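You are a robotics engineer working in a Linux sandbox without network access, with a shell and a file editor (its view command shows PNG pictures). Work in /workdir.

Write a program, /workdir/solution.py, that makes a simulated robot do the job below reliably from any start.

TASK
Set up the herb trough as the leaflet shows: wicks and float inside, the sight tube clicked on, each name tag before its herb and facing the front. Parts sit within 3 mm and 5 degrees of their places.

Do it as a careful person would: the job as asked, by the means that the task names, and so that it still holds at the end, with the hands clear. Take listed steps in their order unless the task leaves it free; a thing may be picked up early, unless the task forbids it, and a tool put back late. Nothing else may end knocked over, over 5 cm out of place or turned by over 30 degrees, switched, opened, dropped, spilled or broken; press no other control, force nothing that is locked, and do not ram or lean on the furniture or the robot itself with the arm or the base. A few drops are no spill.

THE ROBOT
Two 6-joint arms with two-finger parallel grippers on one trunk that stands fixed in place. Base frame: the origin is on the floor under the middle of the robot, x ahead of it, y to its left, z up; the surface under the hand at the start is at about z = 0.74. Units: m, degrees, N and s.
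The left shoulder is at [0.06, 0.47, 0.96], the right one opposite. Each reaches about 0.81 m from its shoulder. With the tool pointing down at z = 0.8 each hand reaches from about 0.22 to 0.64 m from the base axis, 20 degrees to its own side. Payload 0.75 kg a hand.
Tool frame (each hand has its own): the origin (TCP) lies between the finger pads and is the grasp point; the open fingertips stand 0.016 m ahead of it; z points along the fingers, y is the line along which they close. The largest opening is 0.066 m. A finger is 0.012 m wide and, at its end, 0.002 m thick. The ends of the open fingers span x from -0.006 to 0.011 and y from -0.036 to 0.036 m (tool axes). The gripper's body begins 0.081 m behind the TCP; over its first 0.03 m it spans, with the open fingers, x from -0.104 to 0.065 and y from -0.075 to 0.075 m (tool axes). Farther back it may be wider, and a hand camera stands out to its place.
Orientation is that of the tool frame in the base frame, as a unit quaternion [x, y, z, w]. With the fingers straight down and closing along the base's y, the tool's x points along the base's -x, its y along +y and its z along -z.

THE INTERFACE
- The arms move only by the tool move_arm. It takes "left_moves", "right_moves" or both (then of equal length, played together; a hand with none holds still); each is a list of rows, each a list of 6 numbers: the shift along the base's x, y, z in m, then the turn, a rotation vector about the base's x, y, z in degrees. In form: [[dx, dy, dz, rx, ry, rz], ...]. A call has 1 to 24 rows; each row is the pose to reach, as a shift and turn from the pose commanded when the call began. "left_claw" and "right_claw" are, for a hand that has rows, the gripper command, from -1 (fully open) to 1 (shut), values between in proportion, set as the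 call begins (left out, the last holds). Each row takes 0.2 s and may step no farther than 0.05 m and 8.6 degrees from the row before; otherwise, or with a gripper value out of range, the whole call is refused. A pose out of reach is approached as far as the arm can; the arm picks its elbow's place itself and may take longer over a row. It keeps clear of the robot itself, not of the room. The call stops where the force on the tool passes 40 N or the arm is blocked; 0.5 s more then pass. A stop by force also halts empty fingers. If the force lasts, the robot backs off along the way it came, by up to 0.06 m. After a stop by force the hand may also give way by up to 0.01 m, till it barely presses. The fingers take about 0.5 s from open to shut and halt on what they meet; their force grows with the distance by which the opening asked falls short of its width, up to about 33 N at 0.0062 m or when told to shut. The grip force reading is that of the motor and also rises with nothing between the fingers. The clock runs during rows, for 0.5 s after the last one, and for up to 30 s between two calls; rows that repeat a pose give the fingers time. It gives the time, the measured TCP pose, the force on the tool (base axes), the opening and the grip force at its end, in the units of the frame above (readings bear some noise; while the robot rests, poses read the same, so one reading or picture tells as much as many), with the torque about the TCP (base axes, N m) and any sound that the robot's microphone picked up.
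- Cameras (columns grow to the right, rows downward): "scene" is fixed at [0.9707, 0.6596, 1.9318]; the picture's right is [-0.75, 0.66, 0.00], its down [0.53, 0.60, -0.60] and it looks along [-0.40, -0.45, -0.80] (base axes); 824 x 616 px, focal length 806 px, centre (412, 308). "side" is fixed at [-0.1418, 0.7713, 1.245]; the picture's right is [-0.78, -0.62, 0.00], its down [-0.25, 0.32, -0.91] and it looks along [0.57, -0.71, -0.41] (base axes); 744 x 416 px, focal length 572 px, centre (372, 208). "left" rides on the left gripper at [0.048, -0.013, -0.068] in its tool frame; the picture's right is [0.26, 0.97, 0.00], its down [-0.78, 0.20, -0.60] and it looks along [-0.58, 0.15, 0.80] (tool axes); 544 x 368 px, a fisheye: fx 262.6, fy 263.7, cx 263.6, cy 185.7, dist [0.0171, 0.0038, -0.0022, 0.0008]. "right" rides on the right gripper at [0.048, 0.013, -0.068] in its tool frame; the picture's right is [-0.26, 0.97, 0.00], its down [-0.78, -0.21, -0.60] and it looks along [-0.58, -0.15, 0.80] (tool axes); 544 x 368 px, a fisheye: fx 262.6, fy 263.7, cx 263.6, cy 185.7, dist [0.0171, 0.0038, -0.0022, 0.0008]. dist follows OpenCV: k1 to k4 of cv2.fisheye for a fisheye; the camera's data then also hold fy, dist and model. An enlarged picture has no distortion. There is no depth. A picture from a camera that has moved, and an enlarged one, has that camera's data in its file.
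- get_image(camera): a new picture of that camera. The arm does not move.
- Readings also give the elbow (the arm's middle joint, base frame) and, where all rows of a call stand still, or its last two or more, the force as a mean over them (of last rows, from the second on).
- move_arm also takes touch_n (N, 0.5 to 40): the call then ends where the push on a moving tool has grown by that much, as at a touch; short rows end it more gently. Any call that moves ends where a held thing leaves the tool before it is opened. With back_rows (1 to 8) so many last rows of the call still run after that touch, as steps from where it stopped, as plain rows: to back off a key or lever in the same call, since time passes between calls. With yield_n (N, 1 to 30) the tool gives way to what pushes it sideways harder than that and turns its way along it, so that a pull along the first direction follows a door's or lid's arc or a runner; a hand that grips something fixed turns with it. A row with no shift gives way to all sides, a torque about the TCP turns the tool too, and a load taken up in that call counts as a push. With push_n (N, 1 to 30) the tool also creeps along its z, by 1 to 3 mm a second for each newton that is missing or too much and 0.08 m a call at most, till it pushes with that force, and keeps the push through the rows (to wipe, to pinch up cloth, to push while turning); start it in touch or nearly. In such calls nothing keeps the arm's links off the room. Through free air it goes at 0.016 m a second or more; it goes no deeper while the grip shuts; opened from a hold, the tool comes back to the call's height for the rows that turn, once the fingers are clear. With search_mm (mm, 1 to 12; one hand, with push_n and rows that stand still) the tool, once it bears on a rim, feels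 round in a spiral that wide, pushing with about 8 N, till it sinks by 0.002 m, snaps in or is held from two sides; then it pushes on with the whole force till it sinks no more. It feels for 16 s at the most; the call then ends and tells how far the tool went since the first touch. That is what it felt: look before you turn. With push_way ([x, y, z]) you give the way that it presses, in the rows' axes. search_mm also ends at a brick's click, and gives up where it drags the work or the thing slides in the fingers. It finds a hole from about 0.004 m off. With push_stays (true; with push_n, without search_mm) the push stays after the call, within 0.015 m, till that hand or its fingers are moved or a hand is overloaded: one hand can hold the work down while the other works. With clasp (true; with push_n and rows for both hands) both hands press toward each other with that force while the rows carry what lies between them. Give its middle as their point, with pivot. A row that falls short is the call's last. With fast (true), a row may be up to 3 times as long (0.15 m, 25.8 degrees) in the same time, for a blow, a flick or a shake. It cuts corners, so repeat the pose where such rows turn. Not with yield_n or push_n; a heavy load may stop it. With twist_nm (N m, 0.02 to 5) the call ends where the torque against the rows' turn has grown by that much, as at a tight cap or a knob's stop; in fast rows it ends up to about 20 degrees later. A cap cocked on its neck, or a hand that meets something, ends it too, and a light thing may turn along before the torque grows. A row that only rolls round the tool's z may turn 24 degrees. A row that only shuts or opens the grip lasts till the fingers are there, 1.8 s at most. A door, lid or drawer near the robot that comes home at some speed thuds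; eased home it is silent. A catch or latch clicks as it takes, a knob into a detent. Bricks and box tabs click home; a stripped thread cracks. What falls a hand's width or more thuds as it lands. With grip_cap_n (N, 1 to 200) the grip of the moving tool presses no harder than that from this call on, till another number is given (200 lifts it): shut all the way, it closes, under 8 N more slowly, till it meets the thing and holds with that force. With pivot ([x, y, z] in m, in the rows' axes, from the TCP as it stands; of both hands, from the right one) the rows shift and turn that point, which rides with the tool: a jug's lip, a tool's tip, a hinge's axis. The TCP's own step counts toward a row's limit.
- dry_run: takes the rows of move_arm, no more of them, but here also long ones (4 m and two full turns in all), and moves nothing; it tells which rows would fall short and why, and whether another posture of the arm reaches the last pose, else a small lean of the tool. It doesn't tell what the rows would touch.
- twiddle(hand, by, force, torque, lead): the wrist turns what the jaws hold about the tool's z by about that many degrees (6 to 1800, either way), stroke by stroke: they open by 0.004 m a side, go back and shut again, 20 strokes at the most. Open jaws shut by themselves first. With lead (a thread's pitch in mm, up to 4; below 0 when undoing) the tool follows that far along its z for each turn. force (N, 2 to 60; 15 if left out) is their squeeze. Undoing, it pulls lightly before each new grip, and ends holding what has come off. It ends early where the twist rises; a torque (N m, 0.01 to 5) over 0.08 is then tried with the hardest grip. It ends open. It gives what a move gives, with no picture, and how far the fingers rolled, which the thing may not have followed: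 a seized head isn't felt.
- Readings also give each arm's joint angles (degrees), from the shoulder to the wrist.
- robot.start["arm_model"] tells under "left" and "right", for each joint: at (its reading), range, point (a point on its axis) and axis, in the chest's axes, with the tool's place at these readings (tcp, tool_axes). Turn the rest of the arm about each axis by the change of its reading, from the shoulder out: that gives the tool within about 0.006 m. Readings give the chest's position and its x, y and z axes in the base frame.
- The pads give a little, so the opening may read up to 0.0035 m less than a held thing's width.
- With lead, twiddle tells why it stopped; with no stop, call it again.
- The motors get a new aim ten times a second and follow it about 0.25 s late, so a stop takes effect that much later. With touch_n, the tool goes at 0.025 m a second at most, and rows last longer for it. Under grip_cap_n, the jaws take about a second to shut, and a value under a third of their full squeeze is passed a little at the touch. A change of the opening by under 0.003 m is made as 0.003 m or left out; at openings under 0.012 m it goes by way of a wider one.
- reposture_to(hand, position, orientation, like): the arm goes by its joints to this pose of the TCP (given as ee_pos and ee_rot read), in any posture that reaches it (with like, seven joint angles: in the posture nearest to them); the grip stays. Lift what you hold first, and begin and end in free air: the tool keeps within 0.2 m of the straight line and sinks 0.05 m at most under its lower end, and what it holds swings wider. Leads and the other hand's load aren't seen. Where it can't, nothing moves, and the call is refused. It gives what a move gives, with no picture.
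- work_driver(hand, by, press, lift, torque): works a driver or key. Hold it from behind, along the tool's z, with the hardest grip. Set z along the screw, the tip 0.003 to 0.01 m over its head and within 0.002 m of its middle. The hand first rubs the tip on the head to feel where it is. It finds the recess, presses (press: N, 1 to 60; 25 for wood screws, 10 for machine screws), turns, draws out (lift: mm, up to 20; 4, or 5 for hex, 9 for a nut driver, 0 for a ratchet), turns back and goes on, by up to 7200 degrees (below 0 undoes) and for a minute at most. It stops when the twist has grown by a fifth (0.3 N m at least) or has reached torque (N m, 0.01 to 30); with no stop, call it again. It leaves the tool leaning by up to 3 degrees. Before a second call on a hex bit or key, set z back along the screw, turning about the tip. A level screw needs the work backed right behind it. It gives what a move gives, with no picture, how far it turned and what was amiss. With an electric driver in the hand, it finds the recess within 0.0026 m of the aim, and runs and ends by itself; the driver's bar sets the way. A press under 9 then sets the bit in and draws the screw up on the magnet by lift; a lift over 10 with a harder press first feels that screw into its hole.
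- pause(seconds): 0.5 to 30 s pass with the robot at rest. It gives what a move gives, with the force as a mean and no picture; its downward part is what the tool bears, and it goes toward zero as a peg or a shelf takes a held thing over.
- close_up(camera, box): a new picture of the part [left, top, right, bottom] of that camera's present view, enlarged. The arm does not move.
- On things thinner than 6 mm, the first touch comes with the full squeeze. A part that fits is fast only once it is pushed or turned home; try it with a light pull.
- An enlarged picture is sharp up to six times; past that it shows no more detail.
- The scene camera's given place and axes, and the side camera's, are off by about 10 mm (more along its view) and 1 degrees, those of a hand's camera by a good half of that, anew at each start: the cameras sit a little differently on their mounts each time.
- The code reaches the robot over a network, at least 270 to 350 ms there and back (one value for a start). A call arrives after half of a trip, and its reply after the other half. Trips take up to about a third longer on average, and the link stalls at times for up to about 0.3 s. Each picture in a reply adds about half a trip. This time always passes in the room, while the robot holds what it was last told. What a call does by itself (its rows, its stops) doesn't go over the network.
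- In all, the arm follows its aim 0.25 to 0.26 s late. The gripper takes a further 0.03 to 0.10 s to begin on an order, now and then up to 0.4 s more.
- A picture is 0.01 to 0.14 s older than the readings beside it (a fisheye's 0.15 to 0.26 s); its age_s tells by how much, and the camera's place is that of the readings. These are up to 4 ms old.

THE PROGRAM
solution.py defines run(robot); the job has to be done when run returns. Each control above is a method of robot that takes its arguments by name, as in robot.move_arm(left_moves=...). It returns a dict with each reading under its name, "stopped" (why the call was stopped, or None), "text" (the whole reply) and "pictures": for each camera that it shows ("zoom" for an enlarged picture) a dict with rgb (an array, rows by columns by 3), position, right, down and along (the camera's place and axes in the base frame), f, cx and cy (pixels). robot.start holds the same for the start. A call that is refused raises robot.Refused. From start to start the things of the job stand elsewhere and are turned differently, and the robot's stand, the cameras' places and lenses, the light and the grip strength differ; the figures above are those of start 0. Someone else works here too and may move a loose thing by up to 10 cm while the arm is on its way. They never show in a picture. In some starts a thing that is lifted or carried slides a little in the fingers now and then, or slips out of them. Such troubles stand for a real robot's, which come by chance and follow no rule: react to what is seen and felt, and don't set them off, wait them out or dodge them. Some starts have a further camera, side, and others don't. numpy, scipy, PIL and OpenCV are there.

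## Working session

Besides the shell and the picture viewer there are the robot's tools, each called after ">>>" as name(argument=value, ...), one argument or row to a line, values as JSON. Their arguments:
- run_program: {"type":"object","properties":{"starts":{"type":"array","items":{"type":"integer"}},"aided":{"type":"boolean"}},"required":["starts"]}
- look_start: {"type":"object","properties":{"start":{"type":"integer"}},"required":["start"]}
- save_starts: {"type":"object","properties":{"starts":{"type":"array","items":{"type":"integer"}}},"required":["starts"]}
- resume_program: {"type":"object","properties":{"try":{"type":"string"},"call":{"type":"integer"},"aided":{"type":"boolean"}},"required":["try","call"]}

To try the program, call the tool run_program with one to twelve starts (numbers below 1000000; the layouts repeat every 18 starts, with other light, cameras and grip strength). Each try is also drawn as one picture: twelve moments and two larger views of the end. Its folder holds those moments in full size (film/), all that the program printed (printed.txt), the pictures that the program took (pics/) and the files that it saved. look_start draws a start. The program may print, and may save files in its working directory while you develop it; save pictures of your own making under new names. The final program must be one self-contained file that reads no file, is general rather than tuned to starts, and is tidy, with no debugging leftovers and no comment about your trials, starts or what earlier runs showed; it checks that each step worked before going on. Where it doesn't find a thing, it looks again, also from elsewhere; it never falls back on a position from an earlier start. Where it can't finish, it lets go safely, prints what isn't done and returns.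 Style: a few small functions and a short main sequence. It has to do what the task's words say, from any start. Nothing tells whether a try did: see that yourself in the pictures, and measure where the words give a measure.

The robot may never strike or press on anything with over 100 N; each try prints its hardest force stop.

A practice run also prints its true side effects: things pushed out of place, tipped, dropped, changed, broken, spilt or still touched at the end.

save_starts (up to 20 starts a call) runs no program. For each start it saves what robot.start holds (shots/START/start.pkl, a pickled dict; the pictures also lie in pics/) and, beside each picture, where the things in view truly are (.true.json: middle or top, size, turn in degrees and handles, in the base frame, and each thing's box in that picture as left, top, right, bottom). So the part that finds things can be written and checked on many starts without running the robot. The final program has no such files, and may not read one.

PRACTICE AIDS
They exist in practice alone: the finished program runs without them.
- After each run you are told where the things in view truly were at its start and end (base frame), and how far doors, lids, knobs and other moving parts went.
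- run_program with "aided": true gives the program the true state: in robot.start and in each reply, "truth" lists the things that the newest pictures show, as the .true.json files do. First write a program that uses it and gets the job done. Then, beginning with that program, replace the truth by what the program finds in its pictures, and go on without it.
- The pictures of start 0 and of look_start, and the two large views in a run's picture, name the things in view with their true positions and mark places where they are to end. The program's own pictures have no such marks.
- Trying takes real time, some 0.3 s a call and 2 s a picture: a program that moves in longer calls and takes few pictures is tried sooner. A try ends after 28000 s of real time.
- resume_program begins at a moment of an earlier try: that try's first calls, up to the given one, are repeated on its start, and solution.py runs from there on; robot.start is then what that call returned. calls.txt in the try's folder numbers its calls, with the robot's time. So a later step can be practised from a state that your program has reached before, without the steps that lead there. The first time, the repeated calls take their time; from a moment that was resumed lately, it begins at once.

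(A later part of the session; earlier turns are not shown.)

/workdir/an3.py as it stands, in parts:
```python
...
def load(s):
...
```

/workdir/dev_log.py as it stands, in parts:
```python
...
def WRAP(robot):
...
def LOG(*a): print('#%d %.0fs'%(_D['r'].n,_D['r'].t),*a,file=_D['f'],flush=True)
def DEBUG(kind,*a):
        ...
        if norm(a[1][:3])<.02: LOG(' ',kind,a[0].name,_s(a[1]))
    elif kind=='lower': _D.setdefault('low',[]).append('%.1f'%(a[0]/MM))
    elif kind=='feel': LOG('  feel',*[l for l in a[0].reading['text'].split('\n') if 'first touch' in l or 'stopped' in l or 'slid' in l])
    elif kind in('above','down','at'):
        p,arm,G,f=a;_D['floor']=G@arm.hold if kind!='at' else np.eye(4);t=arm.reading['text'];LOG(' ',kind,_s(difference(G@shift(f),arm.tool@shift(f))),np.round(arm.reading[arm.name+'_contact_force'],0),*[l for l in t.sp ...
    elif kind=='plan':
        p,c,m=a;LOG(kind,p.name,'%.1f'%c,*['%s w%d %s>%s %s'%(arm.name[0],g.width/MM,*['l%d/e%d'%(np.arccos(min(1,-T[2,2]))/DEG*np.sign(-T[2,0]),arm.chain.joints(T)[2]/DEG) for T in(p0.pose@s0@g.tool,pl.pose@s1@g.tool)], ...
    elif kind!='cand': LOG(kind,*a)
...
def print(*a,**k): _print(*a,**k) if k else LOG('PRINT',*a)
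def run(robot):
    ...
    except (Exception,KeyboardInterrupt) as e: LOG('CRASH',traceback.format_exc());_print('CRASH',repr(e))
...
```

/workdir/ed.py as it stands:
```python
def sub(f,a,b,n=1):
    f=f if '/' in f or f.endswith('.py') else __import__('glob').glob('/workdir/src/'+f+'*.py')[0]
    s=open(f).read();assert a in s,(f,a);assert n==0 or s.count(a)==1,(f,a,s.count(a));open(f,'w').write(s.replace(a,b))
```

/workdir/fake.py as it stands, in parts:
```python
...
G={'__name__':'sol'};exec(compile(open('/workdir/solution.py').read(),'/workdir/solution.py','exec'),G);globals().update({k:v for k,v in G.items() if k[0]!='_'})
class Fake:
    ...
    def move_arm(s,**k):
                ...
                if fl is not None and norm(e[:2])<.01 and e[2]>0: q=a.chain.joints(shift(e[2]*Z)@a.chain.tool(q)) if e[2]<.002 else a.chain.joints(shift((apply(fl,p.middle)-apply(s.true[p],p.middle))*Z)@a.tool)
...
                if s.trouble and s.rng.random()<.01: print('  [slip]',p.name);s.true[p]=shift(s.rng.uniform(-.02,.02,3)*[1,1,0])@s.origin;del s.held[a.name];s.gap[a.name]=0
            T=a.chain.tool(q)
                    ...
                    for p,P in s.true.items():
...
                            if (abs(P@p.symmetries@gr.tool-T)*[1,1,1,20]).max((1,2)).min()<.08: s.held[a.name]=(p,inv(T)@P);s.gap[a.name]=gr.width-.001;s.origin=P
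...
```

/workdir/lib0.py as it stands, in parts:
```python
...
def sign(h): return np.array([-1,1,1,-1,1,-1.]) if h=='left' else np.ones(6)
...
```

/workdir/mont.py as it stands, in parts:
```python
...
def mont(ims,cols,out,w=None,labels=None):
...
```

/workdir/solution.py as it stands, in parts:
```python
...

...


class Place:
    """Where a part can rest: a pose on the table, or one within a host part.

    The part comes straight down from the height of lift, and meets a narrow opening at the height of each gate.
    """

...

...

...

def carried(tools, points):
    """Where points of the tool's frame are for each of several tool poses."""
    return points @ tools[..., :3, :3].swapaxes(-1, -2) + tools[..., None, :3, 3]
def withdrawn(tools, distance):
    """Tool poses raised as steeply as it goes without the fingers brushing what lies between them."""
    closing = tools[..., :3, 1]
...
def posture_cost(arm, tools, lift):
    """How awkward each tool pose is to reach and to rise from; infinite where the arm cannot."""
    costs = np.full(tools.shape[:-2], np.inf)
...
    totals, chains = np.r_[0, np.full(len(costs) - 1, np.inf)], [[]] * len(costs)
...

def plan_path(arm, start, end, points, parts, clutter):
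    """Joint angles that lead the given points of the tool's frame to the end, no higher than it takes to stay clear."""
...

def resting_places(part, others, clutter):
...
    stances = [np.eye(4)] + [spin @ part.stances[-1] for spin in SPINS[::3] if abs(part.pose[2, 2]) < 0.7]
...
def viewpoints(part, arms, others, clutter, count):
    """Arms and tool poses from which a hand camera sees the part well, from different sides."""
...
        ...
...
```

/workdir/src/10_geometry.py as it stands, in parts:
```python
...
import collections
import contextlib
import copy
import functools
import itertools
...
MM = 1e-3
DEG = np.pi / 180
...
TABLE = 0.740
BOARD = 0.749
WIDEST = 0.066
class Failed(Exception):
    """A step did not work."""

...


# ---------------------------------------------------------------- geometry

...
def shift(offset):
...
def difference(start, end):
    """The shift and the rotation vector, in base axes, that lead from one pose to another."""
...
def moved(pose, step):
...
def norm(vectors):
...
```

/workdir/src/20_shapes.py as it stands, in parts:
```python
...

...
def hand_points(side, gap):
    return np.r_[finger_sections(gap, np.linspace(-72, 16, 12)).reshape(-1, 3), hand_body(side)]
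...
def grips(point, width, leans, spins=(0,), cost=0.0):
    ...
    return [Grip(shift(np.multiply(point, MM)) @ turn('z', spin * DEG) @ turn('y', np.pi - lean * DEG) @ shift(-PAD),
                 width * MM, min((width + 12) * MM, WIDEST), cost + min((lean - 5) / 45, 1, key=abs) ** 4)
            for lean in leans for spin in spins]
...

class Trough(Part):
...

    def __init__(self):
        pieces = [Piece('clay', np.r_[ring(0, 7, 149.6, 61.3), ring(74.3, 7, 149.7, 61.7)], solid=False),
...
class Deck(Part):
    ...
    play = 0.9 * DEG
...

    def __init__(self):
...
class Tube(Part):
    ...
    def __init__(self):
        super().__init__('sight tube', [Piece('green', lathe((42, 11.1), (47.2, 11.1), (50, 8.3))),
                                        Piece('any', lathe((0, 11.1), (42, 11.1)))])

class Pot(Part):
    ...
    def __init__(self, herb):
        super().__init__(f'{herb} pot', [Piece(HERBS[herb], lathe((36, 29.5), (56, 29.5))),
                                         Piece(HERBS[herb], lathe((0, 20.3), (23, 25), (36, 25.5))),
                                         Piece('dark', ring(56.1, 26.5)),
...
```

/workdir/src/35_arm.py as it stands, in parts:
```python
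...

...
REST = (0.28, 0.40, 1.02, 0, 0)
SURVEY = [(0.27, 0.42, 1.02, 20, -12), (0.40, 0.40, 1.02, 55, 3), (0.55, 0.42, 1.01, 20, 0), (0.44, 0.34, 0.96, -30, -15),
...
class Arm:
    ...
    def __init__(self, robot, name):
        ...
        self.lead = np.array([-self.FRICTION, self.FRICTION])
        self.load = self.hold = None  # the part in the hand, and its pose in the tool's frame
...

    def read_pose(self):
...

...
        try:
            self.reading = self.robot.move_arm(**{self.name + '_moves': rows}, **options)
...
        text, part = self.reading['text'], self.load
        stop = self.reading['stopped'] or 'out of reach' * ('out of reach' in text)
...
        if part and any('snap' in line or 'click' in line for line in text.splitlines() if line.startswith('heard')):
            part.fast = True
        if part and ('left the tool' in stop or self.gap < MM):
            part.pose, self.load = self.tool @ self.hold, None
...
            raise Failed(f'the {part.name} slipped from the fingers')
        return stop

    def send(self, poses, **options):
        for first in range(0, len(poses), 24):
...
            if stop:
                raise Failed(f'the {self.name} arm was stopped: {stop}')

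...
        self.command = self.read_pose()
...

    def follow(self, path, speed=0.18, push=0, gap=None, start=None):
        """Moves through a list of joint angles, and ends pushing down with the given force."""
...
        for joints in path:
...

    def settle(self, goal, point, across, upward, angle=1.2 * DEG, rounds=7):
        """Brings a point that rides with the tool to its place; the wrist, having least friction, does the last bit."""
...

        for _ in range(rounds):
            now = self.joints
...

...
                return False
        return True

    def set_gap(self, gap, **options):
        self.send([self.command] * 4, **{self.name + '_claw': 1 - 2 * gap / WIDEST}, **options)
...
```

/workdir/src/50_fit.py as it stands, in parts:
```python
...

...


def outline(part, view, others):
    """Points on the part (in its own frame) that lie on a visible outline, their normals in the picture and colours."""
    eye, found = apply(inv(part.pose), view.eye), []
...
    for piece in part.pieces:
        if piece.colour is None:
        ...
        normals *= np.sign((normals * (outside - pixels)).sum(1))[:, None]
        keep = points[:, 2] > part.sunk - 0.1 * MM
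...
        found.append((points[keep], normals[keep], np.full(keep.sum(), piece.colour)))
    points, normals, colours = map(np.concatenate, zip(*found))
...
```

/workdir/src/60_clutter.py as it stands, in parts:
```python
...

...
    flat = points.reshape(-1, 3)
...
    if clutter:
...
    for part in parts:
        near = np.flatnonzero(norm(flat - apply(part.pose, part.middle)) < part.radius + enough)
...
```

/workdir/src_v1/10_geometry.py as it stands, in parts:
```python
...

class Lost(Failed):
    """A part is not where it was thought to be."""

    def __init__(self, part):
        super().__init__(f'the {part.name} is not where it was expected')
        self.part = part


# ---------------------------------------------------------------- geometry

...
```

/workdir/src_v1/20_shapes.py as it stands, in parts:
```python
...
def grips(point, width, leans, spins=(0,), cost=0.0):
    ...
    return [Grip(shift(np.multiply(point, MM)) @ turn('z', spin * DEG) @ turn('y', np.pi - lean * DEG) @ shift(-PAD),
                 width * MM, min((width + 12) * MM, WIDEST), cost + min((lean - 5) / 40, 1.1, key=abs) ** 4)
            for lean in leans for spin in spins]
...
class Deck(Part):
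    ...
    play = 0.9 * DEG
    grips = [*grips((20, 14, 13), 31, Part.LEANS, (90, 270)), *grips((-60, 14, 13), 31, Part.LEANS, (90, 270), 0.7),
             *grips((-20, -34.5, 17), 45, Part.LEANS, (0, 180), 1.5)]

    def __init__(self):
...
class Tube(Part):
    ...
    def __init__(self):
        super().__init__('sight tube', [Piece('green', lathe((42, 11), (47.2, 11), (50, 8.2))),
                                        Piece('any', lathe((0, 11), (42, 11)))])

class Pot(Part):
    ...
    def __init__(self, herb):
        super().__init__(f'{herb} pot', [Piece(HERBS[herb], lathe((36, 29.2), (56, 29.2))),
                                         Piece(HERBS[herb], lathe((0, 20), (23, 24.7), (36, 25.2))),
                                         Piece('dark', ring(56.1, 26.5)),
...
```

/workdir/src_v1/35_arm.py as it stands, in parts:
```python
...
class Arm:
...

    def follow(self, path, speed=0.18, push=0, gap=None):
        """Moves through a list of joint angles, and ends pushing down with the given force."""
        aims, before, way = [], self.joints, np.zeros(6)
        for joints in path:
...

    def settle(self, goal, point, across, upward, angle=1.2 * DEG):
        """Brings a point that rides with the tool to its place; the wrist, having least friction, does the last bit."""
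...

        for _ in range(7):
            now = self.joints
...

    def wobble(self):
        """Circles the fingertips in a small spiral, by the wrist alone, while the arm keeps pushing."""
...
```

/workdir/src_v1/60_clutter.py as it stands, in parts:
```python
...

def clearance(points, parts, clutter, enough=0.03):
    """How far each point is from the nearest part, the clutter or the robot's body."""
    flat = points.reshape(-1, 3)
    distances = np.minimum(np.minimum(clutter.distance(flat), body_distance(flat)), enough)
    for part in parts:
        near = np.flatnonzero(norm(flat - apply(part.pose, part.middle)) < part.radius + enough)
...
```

View /workdir/v/a.png

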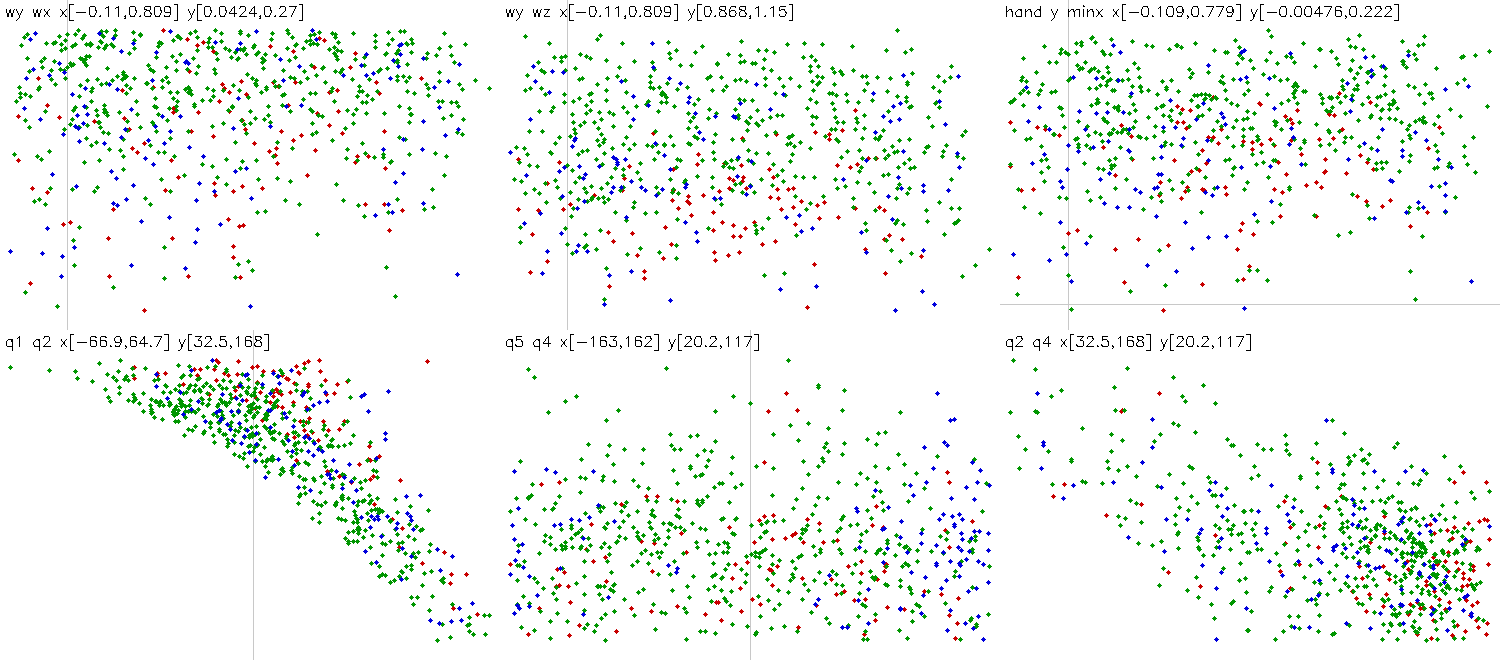

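```bash
cd /workdir && cp -r src src_v1 && python3 - <<'E'
from ed import sub
sub('10','''

class Lost(Failed):
    """A part is not where it was thought to be."""

    def __init__(self, part):
        super().__init__(f'the {part.name} is not where it was expected')
        self.part = part
''','''

class Hopeless(Exception):
    """A step did not work, and trying again would not help."""
''')
# shapes
sub('20','min((lean - 5) / 40, 1.1, key=abs) ** 4','min((lean - 5) / 45, 1, key=abs) ** 4')
sub('20','''def hand_points(side, gap):''','''@functools.lru_cache
def hand_points(side, gap):''')
sub('20','''class Trough(Part):
''','''class Trough(Part):
    handles = [grip for x in range(-60, 61, 30) for grip in grips((x, -56.5, 64), 9.6, range(-40, 41, 10), (0, 180), abs(x) / 60)]

''')
sub('20','''    grips = [*grips((20, 14, 13), 31, Part.LEANS, (90, 270)), *grips((-60, 14, 13), 31, Part.LEANS, (90, 270), 0.7),
             *grips((-20, -34.5, 17), 45, Part.LEANS, (0, 180), 1.5)]
''','''    grips = [grip for x in (20, -60) for lean in range(-45, 46, 5)
             for grip in grips((x, 14, 14 + min(abs(lean) / 12, 2.4)), 31, [lean], (90, 270), abs(x) / 150)]
    handles = [grip for x, _ in POT_PLACES for grip in grips((x, -36.5, 10), 51, range(-30, 31, 10), (0, 180), abs(x) / 60)]
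''')
sub('20','lathe((42, 11), (47.2, 11), (50, 8.2))','lathe((42, 11.1), (47.2, 11.1), (50, 8.3))')
sub('20','lathe((0, 11), (42, 11))','lathe((0, 11.1), (42, 11.1))')
sub('20','lathe((36, 29.2), (56, 29.2))','lathe((36, 29.5), (56, 29.5))')
sub('20','lathe((0, 20), (23, 24.7), (36, 25.2))','lathe((0, 20.3), (23, 25), (36, 25.5))')
# arm
sub('35','''        self.load = self.hold = None  # the part in the hand, and its pose in the tool's frame
''','''        self.load = self.hold = None  # the part in the hand, and its pose in the tool's frame
        self.tried = []  # the tool poses that the present step has used so far
''')
s=open('src/35_arm.py').read()
a=s.index('    def send(');b=s.index('    def follow(')
s=s[:a]+'''    def order(self, rows, **options):
        """Gives the robot one move; returns why it was cut short, if it was."""
        try:
            self.reading = self.robot.move_arm(**{self.name + '_moves': rows}, **options)
        except self.robot.Refused as refusal:
            raise Failed(f'a move of the {self.name} arm was refused: {refusal}') from None
        text, part = self.reading['text'], self.load
        stop = self.reading['stopped'] or 'out of reach' * ('out of reach' in text)
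        self.command = self.read_pose() if stop else moved(self.command, np.multiply(rows[-1], ROW_UNITS))
        if part and any('snap' in line or 'click' in line for line in text.splitlines() if line.startswith('heard')):
            part.fast = True
        if part and ('left the tool' in stop or self.gap < MM):
            part.pose, self.load = self.tool @ self.hold, None
            part.pose[2, 3] = BOARD
            raise Failed(f'the {part.name} slipped from the fingers')
        return stop

    def send(self, poses, **options):
        for first in range(0, len(poses), 24):
            stop = self.order([(difference(self.command, pose) / ROW_UNITS).tolist() for pose in poses[first:first + 24]], **options)
            if stop:
                raise Failed(f'the {self.name} arm was stopped: {stop}')

    def feel(self, force):
        """Feels round for the opening under the load, and pushes it in with that force."""
        self.order([[0] * 6] * 3, push_n=force, search_mm=5, push_way=[0, 0, -1])
        self.command = self.read_pose()
        DEBUG('feel', self)

'''+s[b:]
a=s.index('    def wobble(');b=s.index('    def set_gap(')
s=s[:a]+'''    def lower(self, goal):
        """Goes straight down in short steps, to a tool pose or till the load bears on something; tells which it was."""
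        top = max((self.tool - goal)[2, 3], 0)
        heights = np.linspace(top, 0, 2 + int(top / (5 * MM)))
        path = self.chain.joints(shift(heights[:, None] * Z) @ goal)
        for start, joints, height in zip(path, path[1:], heights[1:]):
            self.follow([joints], speed=0.03, start=start)
            DEBUG('lower', (self.tool - goal)[2, 3] - height)
            if (self.tool - goal)[2, 3] > height + 5 * MM:
                return False
        return True

'''+s[b:]
open('src/35_arm.py','w').write(s)
sub('35','''REST = (''','''ROW_UNITS = np.array([1, 1, 1, DEG, DEG, DEG])
REST = (''')
sub('35','push=0, gap=None):','push=0, gap=None, start=None):')
sub('35','aims, before, way = [], self.joints, np.zeros(6)','aims, before, way = [], self.joints if start is None else start, np.zeros(6)')
sub('35','across, upward, angle=1.2 * DEG):','across, upward, angle=1.2 * DEG, rounds=7):')
sub('35','for _ in range(7):','for _ in range(rounds):')
# outline
sub('50','''        keep = points[:, 2] > part.sunk - 0.1 * MM
        for other in part.solids:
            if other is not piece and other.colour == piece.colour:
                keep &= ~other.hides(eye, eye + 5 * (points + 1.5 * MM * out - eye))
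''','''        keep = points[:, 2] > part.sunk - 0.1 * MM
        for owner, twin in surroundings:
            if twin is not piece and twin.colour == piece.colour:
                keep &= ~covers(view.pixels(apply(owner.pose, twin.corners)), 1.5 * outside - 0.5 * pixels)
''')
sub('50','''    eye, found = apply(inv(part.pose), view.eye), []
''','''    eye, found = apply(inv(part.pose), view.eye), []
    surroundings = [(owner, piece) for owner in [part, *others] if norm((owner.pose - part.pose)[:3, 3]) < 0.12
                    for piece in owner.pieces if piece.colour in HERBS.values()]
''')
sub('50','''def outline(''','''def covers(corners, pixels):
    """Whether each pixel lies in the patch that the corners span."""
    hull = cv2.convexHull(corners.astype(np.float32))
    return np.array([cv2.pointPolygonTest(hull, pixel, False) > 0 for pixel in pixels.tolist()])


def outline(''')
E
cat > src/65_plan.py <<'E'


# ---------------------------------------------------------------- planning

Move = collections.namedtuple('Move', 'arm grip start end first_symmetry last_symmetry')


class Place:
    """Where a part can rest: a pose on the table, or one within a host part.

    The part comes straight down from the height of lift, and meets a narrow opening at the height of each gate.
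    """

    def __init__(self, offset, host=None, gates=(0.0,), lift=0.03):
        self.offset, self.host, self.gates, self.lift = offset, host, gates, lift

    @property
    def pose(self):
        return self.host.pose @ self.offset if self.host else self.offset

    def holds(self, part):
        local = inv(self.pose) @ part.pose @ part.symmetries
        step = difference(shift(part.middle), local[local.trace(0, 1, 2).argmax()] @ shift(part.middle))
        DEBUG('holds', part, step)
        return norm(step[:2]) < 3 * MM and abs(step[2]) < 4 * MM and norm(step[3:5]) < part.play and abs(step[5]) < 6 * DEG


def carried(tools, points):
    """Where points of the tool's frame are for each of several tool poses."""
    return points @ tools[..., :3, :3].swapaxes(-1, -2) + tools[..., None, :3, 3]


def withdrawn(tools, distance):
    """Tool poses raised as steeply as it goes without the fingers brushing what lies between them."""
    closing = tools[..., :3, 1]
    return shift(distance * unit(Z - closing * closing[..., 2:])) @ tools


def posture_cost(arm, tools, lift):
    """How awkward each tool pose is to reach and to rise from; infinite where the arm cannot."""
    costs = np.full(tools.shape[:-2], np.inf)
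    likely = (tools[..., 2, 2] < -0.45) & (norm(tools[..., :3, 3] - Chain.HAND * tools[..., :3, 2] - arm.shoulder) < 0.61)
    tools = tools[likely]
    cost = 0.8 * (1 + tools[:, 2, 2]) + abs(tools[:, 2, 1])
    cost += sum(0.6 * np.exp(-(((tools - old) * [2, 2, 2, 12]) ** 2).sum((1, 2))) for old in arm.tried)
    for distance in (0, lift):
        joints = arm.chain.joints(withdrawn(tools, distance))
        spare = np.minimum(joints - Chain.LIMITS[0], Chain.LIMITS[1] - joints).min(1)
        folded = joints[:, 4] + 25 * DEG * np.maximum(-np.cos(joints[:, 5]), 0) > 127 * DEG
        straight = np.maximum(([50, 25] - joints[:, [2, 4]] / DEG) / [13, 25], 0)
        cost += np.where((spare < 0) | folded, np.inf, 0.2 * np.maximum(1 - spare / (12 * DEG), 0) ** 2 + norm(straight) ** 2)
    costs[likely] = cost
    return costs


def nearness_cost(hand, distances):
    """How risky it is that the points of a hand come that near to something; infinite where it is too near."""
    share = (distances / np.clip((16 * MM - hand[:, 2]) / 8, MM, 10 * MM)).min(-1)
    return np.where(share < 0.45, np.inf, 0.5 * np.maximum(1.8 - share, 0) ** 2)


def hand_sweep(arm, grip, tools, lift):
    """The points of the open hand at each tool pose and on the way up from it."""
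    return np.array([carried(withdrawn(tools, distance), hand_points(arm.side, grip.opening)) for distance in (0, lift / 2, lift)])


def plan_moves(part, holds, start, stops, goals, others, clutter):
    """The cost and the moves of the best way to one of the goals, with the part set down at some stops if need be."""
    places = [start, *stops, *goals]
    turned = np.array([part.symmetries @ grip.tool for _, grip in holds])

    @functools.cache
    def stance_cost(*up):
        hands, floor = [hand_points(arm.side, grip.width) for arm, grip in holds], (part.skin @ up).min()
        return np.array([0.5 + grip.cost / 2 + nearness_cost(hand, carried(tools, hand) @ up - floor)
                         for (_, grip), tools, hand in zip(holds, turned, hands)])

    costs = np.array([stance_cost(*place.pose[2, :3].round(3)) for place in places])
    for (k, place), arm in itertools.product(enumerate(places), {arm for arm, _ in holds}):
        usable = np.isfinite(costs[k]) & [[holder is arm] for holder, _ in holds]
        costs[k, usable] += posture_cost(arm, place.pose @ turned[usable], place.lift)
    least, checked = costs.min(2), set()
    while True:
        total, chain = cheapest_chain(least, len(goals))
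        unchecked = {(k, h) for first, h, last in chain for k in (first, last)} - checked
        if not unchecked:
            return total, [Move(*holds[h], places[first], places[last], *part.symmetries[costs[[first, last], h].argmin(1)])
                           for first, h, last in chain]
        for k, h in unchecked:
            (arm, grip), usable = holds[h], np.isfinite(costs[k, h])
            points = hand_sweep(arm, grip, places[k].pose @ turned[h, usable], places[k].lift)
            costs[k, h, usable] += nearness_cost(hand_points(arm.side, grip.opening), clearance(points, others, clutter, 0.02).min(0))
            least[k, h] = costs[k, h].min()
        checked |= unchecked


def cheapest_chain(costs, goals):
    """Given the cost of each hold (columns) at each place (rows, goals last), the best chain of (place, hold, next place)."""
    totals, chains = np.r_[0, np.full(len(costs) - 1, np.inf)], [[]] * len(costs)
    for _ in range(4):
        taking = totals[:, None] + costs
        leaving = taking.min(0) + costs
        starts, holds, new = taking.argmin(0), leaving.argmin(1), leaving.min(1)
        chains = [chains[starts[h]] + [(starts[h], h, k)] if new[k] < totals[k] else chains[k] for k, h in enumerate(holds)]
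        totals = np.minimum(totals, new)
    best = totals[-goals:].argmin() - goals
    return totals[best], chains[best]


E
python3 - <<'E'
s=open('/workdir/src_v1/65_plan.py').read()
t=s[s.index('def plan_path('):s.index('class Place:')]+s[s.index('def resting_places('):]
t=t.replace('''def resting_places(part, others, clutter):
    """Free places on the table where the part may be set down, to be taken in another way or by the other hand."""''','''def resting_places(part, others, clutter):
    """Free places on the table where the part may be set down."""''')
open('/workdir/src/65_plan.py','a').write(t)
E
cat > src/70_bench.py <<'E'


# ---------------------------------------------------------------- knowing where things are

class Bench:
    """Both arms, the parts and the clutter between which they move."""

    def __init__(self, robot):
        self.arms = [Arm(robot, 'left'), Arm(robot, 'right')]
        self.trough, self.deck, self.float, self.tube = Trough(), Deck(), Float(), Tube()
        self.pots, self.tags, self.wicks = list(map(Pot, HERBS)), list(map(Tag, HERBS)), [Wick() for _ in HERBS]
        self.parts = [self.trough, self.deck, *self.pots, *self.tags, self.float, self.tube, *self.wicks]
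        self.assembly = {self.trough: np.eye(4)}  # the parts that are in place, and their poses on the trough
        self.doubtful, self.views, self.clutter = set(), [], None
        self.surveys, self.pulled = 0, 0.0

    @property
    def host(self):
        """The part by which the trough is best seen and held at present."""
        return self.deck if self.deck in self.assembly else self.trough

    def others(self, *parts):
        return [other for other in self.parts if other not in parts and other.pose is not None]

    def survey(self):
        """Looks over the whole table with both hands, each time from other places, and finds the parts that are missing."""
        self.views = []
        for arm in self.arms:
            self.park(arm)
        for arm in self.arms:
            for posture in np.add(SURVEY, np.multiply([0, -0.02, 0.005, 12, 0], self.surveys % 3)):
                if not self.surveys or arm.chain.allows(arm.posture(*posture)):
                    arm.glide([arm.posture(*posture)])
                    self.views.append(arm.look())
            arm.glide([arm.posture(*REST)])
        self.surveys += 1
        if self.clutter is None:
            calibrate(self.arms, self.views)
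        for part in self.others(*self.assembly):
            if self.follow(part, self.views) < 0.7:
                part.pose = None
        for part in self.parts:
            if part.pose is None and self.search(part) < 0.85 or part.pose is not None and not part.upright:
                self.doubtful.add(part)
        self.clutter = Clutter(self.views, self.others())
        DEBUG('bench', self)

    def inspect(self, part):
        """Takes pictures of the part from close by and from several sides."""
        views = []
        for arm, tool in viewpoints(part, self.arms, self.others(part), self.clutter, 3):
            with contextlib.suppress(Failed):
                self.go(arm, arm.chain.joints(tool), WIDEST)
                views.append(arm.look())
        self.views += views
        if self.host.pose is not None:
            self.follow(self.host, views)
        return views

    def search(self, part, to_beat=LIKELY):
        """Looks for a better pose of the part in all views that were taken since the last thing was moved."""
        others, supports, before = self.others(part), [TABLE, BOARD + MM] + [BOARD + 8 * MM] * (part is self.deck), part.pose
        if self.deck in others and part.radius < 0.1:
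            supports.append(self.deck.pose[2, 3] + 15 * MM)
        if part is self.deck and self.float in self.assembly:
            supports.append(TABLE + 0.065)
        if part is self.host:
            others, supports = self.others(*self.assembly), [TABLE + self.assembly[part][2, 3]]
        share = find(part, self.views, others, supports)
        DEBUG('find', part, share)
        if share <= to_beat:
            part.pose = before
            return 0.0
        self.note(part, self.views)
        return share

    def follow(self, part, views, freedom=None):
        """Corrects a resting part's pose; returns how much of its outline the views confirm."""
        before = part.pose
        chosen = best_views(part, views, self.others(part)) if len(views) > 4 else views
        if freedom is None:
            freedom = slack(1.5, 0.3, 0.2 if part.upright else 1, 0.08 / part.radius)
        share = track(part, chosen, self.others(part), freedom)
        DEBUG('confirm', part, share, difference(before, part.pose), chosen)
        if share:
            self.note(part, views)
        return share

    def note(self, part, views=()):
        """Draws the conclusions from a part's new pose."""
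        if part in self.tags:
            face_lettering(part, views, self.others(part))
        if part is self.host:
            origin = part.pose @ inv(self.assembly[part])
            for member, offset in self.assembly.items():
                member.pose = origin @ offset

    def confirm(self, part, view):
        if not self.follow(part, [view]):
            self.doubtful.add(part)
            raise Failed(f'the {part.name} is not where it was expected')

    def examine(self, part):
        """Makes sure of a part's pose from close by, and forgets it if the part is not to be seen thereabouts."""
        for enough in (0.75, 0.7, 0.65):
            share = self.follow(part, self.inspect(part), loose_slack(part))
            if share > enough:
                return
            if not self.search(part, max(share + 0.05, LIKELY)) and not share:
                break
        part.pose = None

    def update(self, needed):
        """Clears up all doubts about where things are; looks everywhere for one that is gone or needed."""
        for surveys in itertools.count():
            known = self.others()
            for part in known:
                if part in self.doubtful:
                    self.examine(part)
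            self.doubtful.clear()
            missing = [part for part in [needed, self.host, *known * (surveys == 0)] if part.pose is None]
            if not missing:
                return
            if surveys == 3:
                raise Hopeless(f'the {missing[0].name} was not found')
            self.survey()

    def check_hold(self, arm, view):
        """Measures how the part sits in the fingers."""
        part = arm.load
        before = part.pose = view.tool @ arm.hold
        axes = view.tool[:3, :3].T
        steps = np.block([[axes, 0 * axes], [np.cross(axes, part.pose[:3, 3] - apply(view.tool, PAD)), axes]])
        share = track(part, [view], self.others(part), np.diag([1.5 * MM, 0.5 * MM, 1.5 * MM, DEG, 3 * DEG, DEG]) @ steps)
        DEBUG('hold', part, share, difference(inv(view.tool) @ before, inv(view.tool) @ part.pose), [view])
        arm.hold = inv(view.tool) @ part.pose

    def go(self, arm, joints, gap=None):
        """Takes an arm to a posture by a free way, with the other one at rest; the fingers may open wider on the way."""
        if abs(joints - arm.posture(*REST)).max() > 0:
            self.park(self.arms[arm is self.arms[0]])
            arm.tried.append(arm.chain.tool(joints))
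        points = hand_points(arm.side, max(arm.gap, gap or 0))
        if arm.load:
            points = np.r_[points, apply(arm.hold, arm.load.skin)]
        path = plan_path(arm, arm.joints, joints, points, self.others(arm.load), self.clutter)
        arm.glide(path, gap=gap if gap and gap > arm.gap else None)

    def park(self, arm):
        if self.clutter is None:
            arm.glide([arm.posture(*REST)], gap=WIDEST)
        elif abs(arm.joints - arm.posture(*REST)).max() > 0.1 or arm.gap < 0.9 * WIDEST:
            self.go(arm, arm.posture(*REST), WIDEST)
E
cat >> src/50_fit.py <<'E'


def loose_slack(part):
    """The freedom of a part that may not sit as it should."""
    return slack(2, 2, 0.12 / part.radius, 0.1 / part.radius)
E
cat > src/80_job.py <<'E'


# ---------------------------------------------------------------- handling

def grasp(bench, arm, part, grip, lift):
    def tool(distance=0.0):
        return withdrawn(part.pose @ grip.tool, distance)

    bench.go(arm, arm.chain.joints(tool(lift)), grip.opening)
    planned = tool()
    bench.confirm(part, arm.look(apply(part.pose, part.skin)))
    bench.doubtful.add(part)
    if abs(tool() - planned).max() > 0.3:
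        raise Failed(f'the {part.name} is turned another way')
    if arm.gap > grip.opening + 2 * MM:
        arm.set_gap(grip.opening)
    arm.settle(tool(lift), PAD, 1.5 * MM, 4 * MM)
    bench.views = []
    arm.glide(arm.line(tool(4 * MM)), speed=0.06)
    arm.settle(tool(), PAD, 1.2 * MM, MM, rounds=4)
    DEBUG('at', part, arm, tool(), PAD)
    arm.set_gap(0)
    DEBUG('grip', part, arm)
    if abs(arm.gap - grip.width + 1.2 * MM) > 2 * MM + 0.03 * grip.width:
        raise Failed(f'the {part.name} was missed')
    offset = difference(shift(PAD), inv(arm.tool) @ tool() @ shift(PAD)) * [1, 0, 1, 0, 1, 0]
    arm.load, arm.hold, part.sunk = part, moved(shift(PAD), offset) @ shift(-PAD) @ inv(grip.tool), 0.0


def release(arm, gap, lift):
    """Stops pushing, opens the fingers and draws them off."""
    arm.load = None
    arm.follow([arm.joints])
    arm.set_gap(gap)
    arm.glide(arm.line(withdrawn(arm.tool, lift)), speed=0.08)


def insert(arm, place, seated, entry):
    """Leads the held part through each gate of a place till the tool has its seated pose; returns whether it got there."""
    part = arm.load

    def height():
        return apply(arm.tool, entry)[2] - apply(seated, entry)[2]

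    def home():
        return not place.host or part.fast and height() < min(5 * MM, place.gates[-1] / 2)

    for gate, floor in zip(place.gates, [*np.add(place.gates[1:], 4 * MM), -3 * MM]):
        arm.settle(shift((gate + 3 * MM) * Z) @ seated, entry, (0.7 if place.host else 2) * MM, 2 * MM, min(1.2 * DEG, MM / part.radius))
        DEBUG('above', part, arm, seated, entry)
        free = arm.lower(shift(floor * Z) @ seated)
        DEBUG('down', part, arm, seated, entry)
        if not free:
            break
    for push in (16, 26):
        if not home() and not part.fast and height() < place.gates[0] - 2 * MM:
            arm.follow(arm.line(shift(-2 * MM * Z) @ arm.tool), speed=0.03, push=push)
            DEBUG('down', part, arm, seated, entry)
    for _ in range(2):
        if not home():
            arm.feel(6 if part.fast else 24)
            DEBUG('down', part, arm, seated, entry)
    return home()


def put(bench, arm, grip, place, symmetry):
    part = arm.load

    def tool(height=0.0):
        return shift(height * Z) @ place.pose @ symmetry @ inv(arm.hold)

    bench.go(arm, arm.chain.joints(tool(place.lift)))
    for _ in range(3):
        for height in (place.gates[0] + 16 * MM, place.gates[0] + 4 * MM):
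            view = arm.look()
            bench.check_hold(arm, view)
            if place.host and part is not bench.deck:
                bench.confirm(place.host, view)
            arm.glide(arm.line(tool(height)), speed=0.08)
        if insert(arm, place, tool(), apply(arm.hold @ inv(symmetry), part.entry)):
            break
        arm.follow(arm.line(shift((tool(place.lift) - arm.tool)[2, 3] * Z) @ arm.tool), speed=0.06)
    else:
        bench.doubtful.add(place.host)
        raise Failed(f'the {part.name} does not go into its place')
    part.pose, part.sunk = place.pose @ symmetry, place.gates[-1]
    release(arm, grip.opening, place.lift)
    view = arm.look()
    if place.host and not bench.follow(place.host, [view]):
        bench.doubtful.add(place.host)
    part.pose = place.pose @ symmetry
    if bench.follow(part, [view], slack(1.5, 1, 0.5, 0.08 / part.radius)) > 0.65 and place.holds(part):
        bench.doubtful.discard(part)


def carry(bench, part, move):
    """Makes one move; a part that cannot be set down where it should goes back where it came from."""
    arm = move.arm
    part.pose = part.pose @ move.first_symmetry
    grasp(bench, arm, part, move.grip, move.start.lift)
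    arm.follow(arm.line(withdrawn(arm.tool, move.start.lift)), speed=0.06)
    bench.check_hold(arm, arm.look(apply(arm.tool @ arm.hold, part.skin)))
    try:
        put(bench, arm, move.grip, move.end, move.last_symmetry)
    finally:
        if arm.load:
            put(bench, arm, move.grip, move.start, move.first_symmetry)


def pull(bench, distance):
    """Drags the trough toward the robot by its front wall."""
    host = bench.host
    holds, goal = list(itertools.product(bench.arms, host.handles)), Place(shift(-distance * X) @ host.pose)
    cost, moves = plan_moves(host, holds, Place(host.pose), [], [goal], bench.others(host, bench.trough), bench.clutter)
    DEBUG('plan', host, cost, moves)
    if not moves:
        raise Failed('the trough cannot be drawn nearer')
    arm, grip = moves[0][:2]
    grasp(bench, arm, host, grip, goal.lift)
    arm.follow(arm.line(shift(2 * MM * Z - distance * X) @ arm.tool), speed=0.04)
    host.pose = goal.pose
    bench.pulled += distance
    bench.note(host)
    release(arm, grip.opening, goal.lift)


def let_go(bench):
    """Sets down whatever the hands hold, opens them and raises them."""
    for arm in bench.arms:
        with contextlib.suppress(Failed):
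            if arm.load:
                arm.lower(shift((TABLE - apply(arm.tool @ arm.hold, arm.load.skin)[:, 2].min()) * Z) @ arm.tool)
                arm.load.pose = arm.tool @ arm.hold
        with contextlib.suppress(Failed):
            if arm.load or arm.tool[2, 3] < REST[2] - 0.08:
                release(arm, min(arm.gap + 10 * MM, WIDEST), 0.04)


# ---------------------------------------------------------------- the job

def route(bench, part, goals, others):
    """The cost and the moves of the best way to bring a part to one of the goals, past the other parts."""
    holds = [(arm, grip) for arm in bench.arms for grip in part.grips
             if all(piece.distance(apply(grip.tool, hand_body(arm.side))).min() > 4 * MM for piece in part.solids)]
    here = Place(part.pose, gates=(part.sunk,))
    if norm((part.pose - goals[0].pose)[:3, 3]) < 0.025:
        here.lift = goals[0].lift
    cost, moves = plan_moves(part, holds, here, [], goals, others, bench.clutter)
    if cost < 2 or part is bench.deck:
        return cost, moves
    if part in bench.tags:
        stops = [slot for slot in tag_slots(bench) if all(norm((slot.pose - other.pose)[:3, 3]) > 0.03 for other in others)]
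    else:
        stops = resting_places(part, others, bench.clutter)
    return plan_moves(part, holds, here, stops, goals, others, bench.clutter)


def clearing(bench, part, goal, distance):
    """What the part's way would cost with the trough that much nearer and loose parts gone, and the room that this needs."""
    trough = bench.trough
    room = [apply(shift(-ahead * X) @ trough.pose, trough.skin) for ahead in np.arange(0.02, distance + 0.03, 0.015) if distance]
    others = [copy.copy(other) if other in bench.assembly else other for other in bench.others(part, *movable(bench))]
    for other in set(others) - set(bench.parts):
        other.pose = shift(-distance * X) @ other.pose
    cost, moves = route(bench, part, [Place(shift(-distance * X) @ goal.pose, lift=goal.lift)], others)
    for move in moves[:1]:
        room += list(hand_sweep(move.arm, move.grip, part.pose @ move.first_symmetry @ move.grip.tool, move.start.lift))
    return cost + 600 * distance ** 2, np.concatenate(room or [np.zeros((1, 3))]), distance


def movable(bench):
    """The loose parts that can be stood anywhere on the table."""
    return bench.others(bench.deck, *bench.tags, *bench.assembly)


def make_room(bench, part, goal, cost):
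    """Moves one thing out of the part's way, if that is worth it; returns whether it did."""

    def in_the_way(room):
        return [other for other in movable(bench) if other is not part and clearance(room, [other]).min() < 6 * MM]

    options = [clearing(bench, part, goal, distance) for distance in (0, 0.03, 0.045, 0.075) if bench.pulled + distance < 0.08]
    best, room, distance = min(((price + 1.5 * len(in_the_way(room)), room, distance) for price, room, distance in options),
                               key=lambda option: option[0])
    DEBUG('room', [round(float(option[0]), 1) for option in options], distance, [other.name for other in in_the_way(room)])
    if not best + 0.5 < cost:
        return False
    for other in in_the_way(room):
        places = [place for place in resting_places(other, bench.others(other), bench.clutter)
                  if norm(room - apply(place.pose, other.middle)).min() > other.radius + 0.03]
        price, moves = route(bench, other, places, bench.others(other)) if places else (np.inf, [])
        DEBUG('plan', other, price, moves)
        if moves:
            carry(bench, other, moves[0])
            return True
    if distance and not in_the_way(room):
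        pull(bench, distance)
        return True
    return False


def install(bench, part, goal):
    """Brings a part to its place, move by move, and looks and plans anew whenever something goes wrong."""
    for arm in bench.arms:
        arm.tried = []
    for _ in range(16):
        try:
            bench.update(part)
            if part.fast and goal.holds(part):
                bench.assembly[part] = bench.assembly[goal.host] @ inv(goal.host.pose) @ part.pose
                return
            cost, moves = route(bench, part, [goal], bench.others(part))
            DEBUG('plan', part, cost, moves)
            if cost > 2 + len(moves) and make_room(bench, part, goal, cost):
                continue
            if not moves:
                raise Failed(f'the {part.name} is out of reach')
            carry(bench, part, moves[0])
        except Failed as trouble:
            print(f'Trying again: {trouble}.')
            bench.doubtful.add(part)
            let_go(bench)
    raise Hopeless(f'the {part.name} could not be put in its place')


def complete(bench, steps):
    """Puts some parts in their places, then looks them over and does again what does not hold."""
    for _ in range(3):
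        for part, goal in steps:
            if part not in bench.assembly:
                install(bench, part, goal)
        views = bench.inspect(bench.host)
        for part, goal in steps:
            if part is not bench.tube and (bench.follow(part, views, loose_slack(part)) < 0.7 or not goal.holds(part)):
                bench.examine(part)
                if part.pose is None or not goal.holds(part):
                    del bench.assembly[part]
        if all(part in bench.assembly for part, _ in steps):
            return
    raise Hopeless('some parts do not stay in their places')


def seat(host, at, height, gates, lift):
    return Place(shift(np.r_[at, height] * MM), host, np.multiply(gates, MM), lift * MM)


def tag_slots(bench):
    return [seat(bench.deck, at, 2, [13], 32) for at in TAG_PLACES]


def assemble(bench):
    """The steps of the leaflet."""
    trough, deck = bench.trough, bench.deck
    bench.update(trough)
    wicks = sorted(bench.wicks, key=lambda wick: np.inf if wick.pose is None else wick.pose[0, 3] + (not wick.upright))
    sockets = [seat(trough, at, 5, [11], 80) for at in reversed(POT_PLACES)]
    complete(bench, [*zip(wicks, sockets), (bench.float, seat(trough, GAUGE_PLACE, 5, [11.5], 80))])
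    install(bench, deck, seat(trough, (0, 0), 58, [35, 8], 52))
    install(bench, bench.tube, seat(deck, GAUGE_PLACE, 15, [8], 40))
    holes = [seat(deck, at, -21, [36], 55) for at in POT_PLACES]
    complete(bench, [*zip(bench.pots, holes), *zip(bench.tags, tag_slots(bench))])


def run(robot):
    robot = WRAP(robot)
    bench = Bench(robot)
    DEBUG('start', bench)
    try:
        assemble(bench)
        print('The herb trough is set up.')
    except (Failed, Hopeless) as trouble:
        let_go(bench)
        print(f'Given up: {trouble}. Not in place:', ', '.join(part.name for part in bench.parts if part not in bench.assembly))
    for arm in bench.arms:
        with contextlib.suppress(Failed):
            bench.park(arm)
E
python3 - <<'E'
import sys;sys.path.insert(0,'/workdir')
from ed import sub
sub('80',"if part is not bench.tube and (bench.follow(part, views, loose_slack(part)) < 0.7 or not goal.holds(part)):","if bench.follow(part, views, loose_slack(part)) < 0.7 or not goal.holds(part):")
sub('10','import contextlib\n','import contextlib\nimport copy\n')
sub('60','''def clearance(points, parts, clutter, enough=0.03):
    """How far each point is from the nearest part, the clutter or the robot's body."""
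    flat = points.reshape(-1, 3)
    distances = np.minimum(np.minimum(clutter.distance(flat), body_distance(flat)), enough)
''','''def clearance(points, parts, clutter=None, enough=0.03):
    """How far each point is from the nearest part and, if clutter is given, from that and the robot's body."""
    flat = points.reshape(-1, 3)
    distances = np.full(len(flat), enough)
    if clutter:
        distances = np.min([distances, clutter.distance(flat), body_distance(flat)], 0)
''')
sub('/workdir/dev_log.py',"""'%.1f'%((a[0].tool[2,3]-a[1][2,3]+a[2])/MM))""","""'%.1f'%(a[0]/MM))
    elif kind=='feel': LOG('  feel',*[l for l in a[0].reading['text'].split('\\n') if 'first touch' in l or 'stopped' in l or 'slid' in l])""")
sub('/workdir/dev_log.py',"kind in('above','down'):","kind in('above','down','at'):")
sub('/workdir/dev_log.py',"_D['floor']=G@arm.hold;","_D['floor']=G@arm.hold if kind!='at' else np.eye(4);")
sub('/workdir/dev_log.py',"[(arm.name[0],int(g.width/MM),round(np.arcsin(-(pl.pose@s1@g.tool)[2,0])/DEG),pl.pose[:3,3].round(3).tolist()) for arm,g,pl,s0,s1 in m]","*['%s w%d %s>%s %s'%(arm.name[0],g.width/MM,*['l%d/e%d'%(np.arccos(min(1,-T[2,2]))/DEG*np.sign(-T[2,0]),arm.chain.joints(T)[2]/DEG) for T in(p0.pose@s0@g.tool,pl.pose@s1@g.tool)],pl.pose[:3,3].round(3).tolist()) for arm,g,p0,pl,s0,s1 in m]")
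sub('/workdir/dev_log.py',"""    T=[l.split('TROUBLE')[1].strip() for l in open('log.txt') if 'TROUBLE' in l];_print(dict(collections.Counter(T)))""","""    T=[l.split('PRINT')[1].strip()[:150] for l in open('log.txt') if 'PRINT' in l];_print(dict(collections.Counter(T)))""")
sub('/workdir/fake.py',"for gr in getattr(p,'grips',[]):","for gr in getattr(p,'grips',[])+getattr(p,'handles',[]):")
sub('/workdir/fake.py',"""                s.true[p]=a.chain.tool(q)@H
""","""                M=a.chain.tool(q)@H@inv(s.true[p]);b=G['_D']['b']
                for m in b.assembly if p is b.host else [p]: s.true[m]=shift(((M@s.true[p])-s.true[p])[:3,3]*[1,1,0])@s.true[m] if p is b.host else M@s.true[m]
""")
E
python3 build.py dev_log.py && ./par.sh fake.py 5 runs/011_start17 && grep -h "plan\|room\|PRINT\|CRASH" /tmp/fake_5/log.txt /tmp/fake_17/log.txt | cut -c1-190
```

```text
1707 lines
{'Given up: the basil pot was not found. Not in place: basil pot, chives pot, sage pot, basil tag, chives tag, sage tag': 1}
{'Trying again: the deck is not where it was expected.': 1, 'The herb trough is set up.': 1}
#39 110s plan wick 1.3 r w12 l19/e60>l20/e50 [0.556, -0.066, 0.746] cpu 32
#62 145s plan wick 2.1 l w12 l29/e108>l30/e46 [0.551, 0.014, 0.746] cpu 33
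#84 182s plan wick 1.4 l w12 l-19/e92>l-20/e50 [0.547, 0.094, 0.746] cpu 34
#107 215s plan float 2.1 l w4 l0/e66>l0/e62 [0.282, -0.024, 0.74] r w4 l20/e87>l20/e59 [0.567, -0.123, 0.746] cpu 35
#130 253s plan float 1.1 r w4 l19/e55>l20/e59 [0.567, -0.123, 0.746] cpu 35
#161 312s plan deck 1.8 l w31 l30/e104>l30/e49 [0.538, -0.006, 0.799] cpu 36
#189 353s plan sight tube 2.1 l w22 l9/e54>l10/e64 [0.282, -0.024, 0.74] r w22 l20/e96>l20/e54 [0.567, -0.123, 0.814] cpu 36
#213 385s plan sight tube 1.1 r w22 l20/e59>l20/e54 [0.567, -0.123, 0.814] cpu 37
#434 755s PRINT Given up: the basil pot was not found. Not in place: basil pot, chives pot, sage pot, basil tag, chives tag, sage tag
#435 759s PRINT 5 calls 435 sim 759 cpu 57
#46 123s plan wick 1.3 r w12 l19/e48>l20/e54 [0.543, -0.073, 0.746] cpu 30
#69 161s plan wick 2.2 r w12 l39/e88>l39/e49 [0.553, 0.006, 0.746] cpu 31
#99 216s plan wick inf cpu 33
#99 216s room [4.8, 4.9, 5.5, 7.7] 0 ['float', 'sight tube']
#99 216s plan float 1.0 l w4 l0/e59>l0/e116 [0.294, 0.186, 0.74] cpu 40
#122 248s plan wick 8.7 l w12 l20/e53>l19/e95 [0.368, 0.108, 0.746] l w12 l-35/e72>l54/e80 [0.336, 0.024, 0.74] l w12 l-19/e61>l-20/e48 [0.563, 0.086, 0.746] cpu 44
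#122 248s room [4.8, 4.9, 5.5, 7.7] 0 ['sight tube']
#122 248s plan sight tube 1.0 l w22 l-5/e51>l-4/e61 [0.294, -0.048, 0.74] cpu 52
#143 285s plan wick 4.8 l w12 l-25/e55>l59/e85 [0.42, 0.15, 0.74] l w12 l-19/e76>l-20/e48 [0.563, 0.086, 0.746] cpu 54
#143 285s room [4.8, 4.9, 5.5, 7.7] 0 []
#165 324s plan wick 1.6 l w12 l-19/e96>l-20/e48 [0.563, 0.086, 0.746] cpu 63
#188 357s plan float 1.7 r w4 l34/e46>l34/e57 [0.545, -0.132, 0.746] cpu 63
#221 418s plan deck 1.7 l w31 l30/e104>l30/e52 [0.537, -0.012, 0.799] cpu 64
#250 462s plan sight tube 1.0 r w22 l9/e92>l10/e54 [0.544, -0.132, 0.814] cpu 64
#272 496s plan basil pot 2.1 r w58 l0/e51>l0/e85 [0.294, -0.048, 0.74] l w58 l20/e60>l20/e54 [0.563, 0.085, 0.778] cpu 65
#293 528s plan basil pot 1.1 l w58 l19/e60>l20/e54 [0.563, 0.085, 0.778] cpu 68
#324 577s plan chives pot 1.5 r w58 l34/e68>l34/e52 [0.553, 0.006, 0.778] cpu 70
#352 620s plan sage pot 4.4 r w58 l29/e116>l29/e77 [0.277, -0.047, 0.769] r w58 l60/e106>l-29/e59 [0.543, -0.073, 0.778] cpu 77
#352 620s room [4.4, 4.8, 5.5, 7.8] 0 []
#371 650s plan sage pot 2.1 r w58 l60/e106>l-29/e59 [0.543, -0.073, 0.778] cpu 113
#395 698s PRINT Trying again: the deck is not where it was expected.
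#414 742s plan sage pot 2.5 r w58 l-30/e105>l60/e74 [0.543, -0.073, 0.778] cpu 121
#448 799s plan basil tag 4.9 r w44 l14/e68>l15/e55 [0.489, -0.066, 0.801] l w44 l55/e49>l55/e95 [0.509, 0.092, 0.8] cpu 122
#448 799s room [4.9, inf, inf, inf] 0 []
#470 832s plan basil tag 3.3 l w44 l55/e49>l55/e95 [0.509, 0.092, 0.8] cpu 124
#470 832s room [3.3, inf, inf, inf] 0 []
#496 871s plan chives tag 3.3 r w44 l-44/e119>l-45/e45 [0.499, 0.013, 0.801] cpu 126
#496 871s room [3.3, 2.8, 3.3, 5.1] 0.03 []
#520 911s plan sage tag 1.6 r w44 l-9/e118>l-10/e51 [0.489, -0.066, 0.801] cpu 127
#551 963s PRINT The herb trough is set up.
#552 967s PRINT runs/011_start17 calls 552 sim 967 cpu 128
```

```bash
cd /workdir && python3 - <<'E'
from ed import sub
sub('65','[0.09, 0.15]).T','[0.09, 0.15, 0.24]).T')
sub('70','''        if not self.follow(part, [view]):
            self.doubtful''','''        if not self.follow(part, [view]) and len(outline(part, view, self.others(part))[0]) > 15:
            self.doubtful''')
E
cat > t_bare.py <<'E'
from t_hard import *
ims=[]
for s in map(int,sys.argv[1:]):
    arms,V,P,C=setup(s);xs,ys=np.arange(.16,.8,.002),np.arange(-.7,.62,.002);G=grid(xs,ys,[TABLE]);S=[]
    for v in V:
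        px=v.pixels(G).reshape(len(xs),len(ys),2);c=v.colours(px).astype(np.float32);c[~v.frames(px)|(v.depth(G).reshape(px.shape[:2])<.05)]=np.nan;S.append(c)
    im=np.nan_to_num(np.nanmean(S,0)).astype(np.uint8);m=np.zeros(im.shape[:2],np.uint8)
    for p in C.bare_spots: cv2.circle(m,(int((p[1]+.7)/.002),int((p[0]-.16)/.002)),2,1,-1)
    m=cv2.erode(m,np.ones((3,3)));im[(m-cv2.erode(m,np.ones((3,3))))>0]=(0,0,255);ims.append(im)
mont(ims,2,'v/bare.png',None,sys.argv[1:])
E
python3 t_bare.py 5 17 14 1 2>/dev/null
```

```text
(no output)
```

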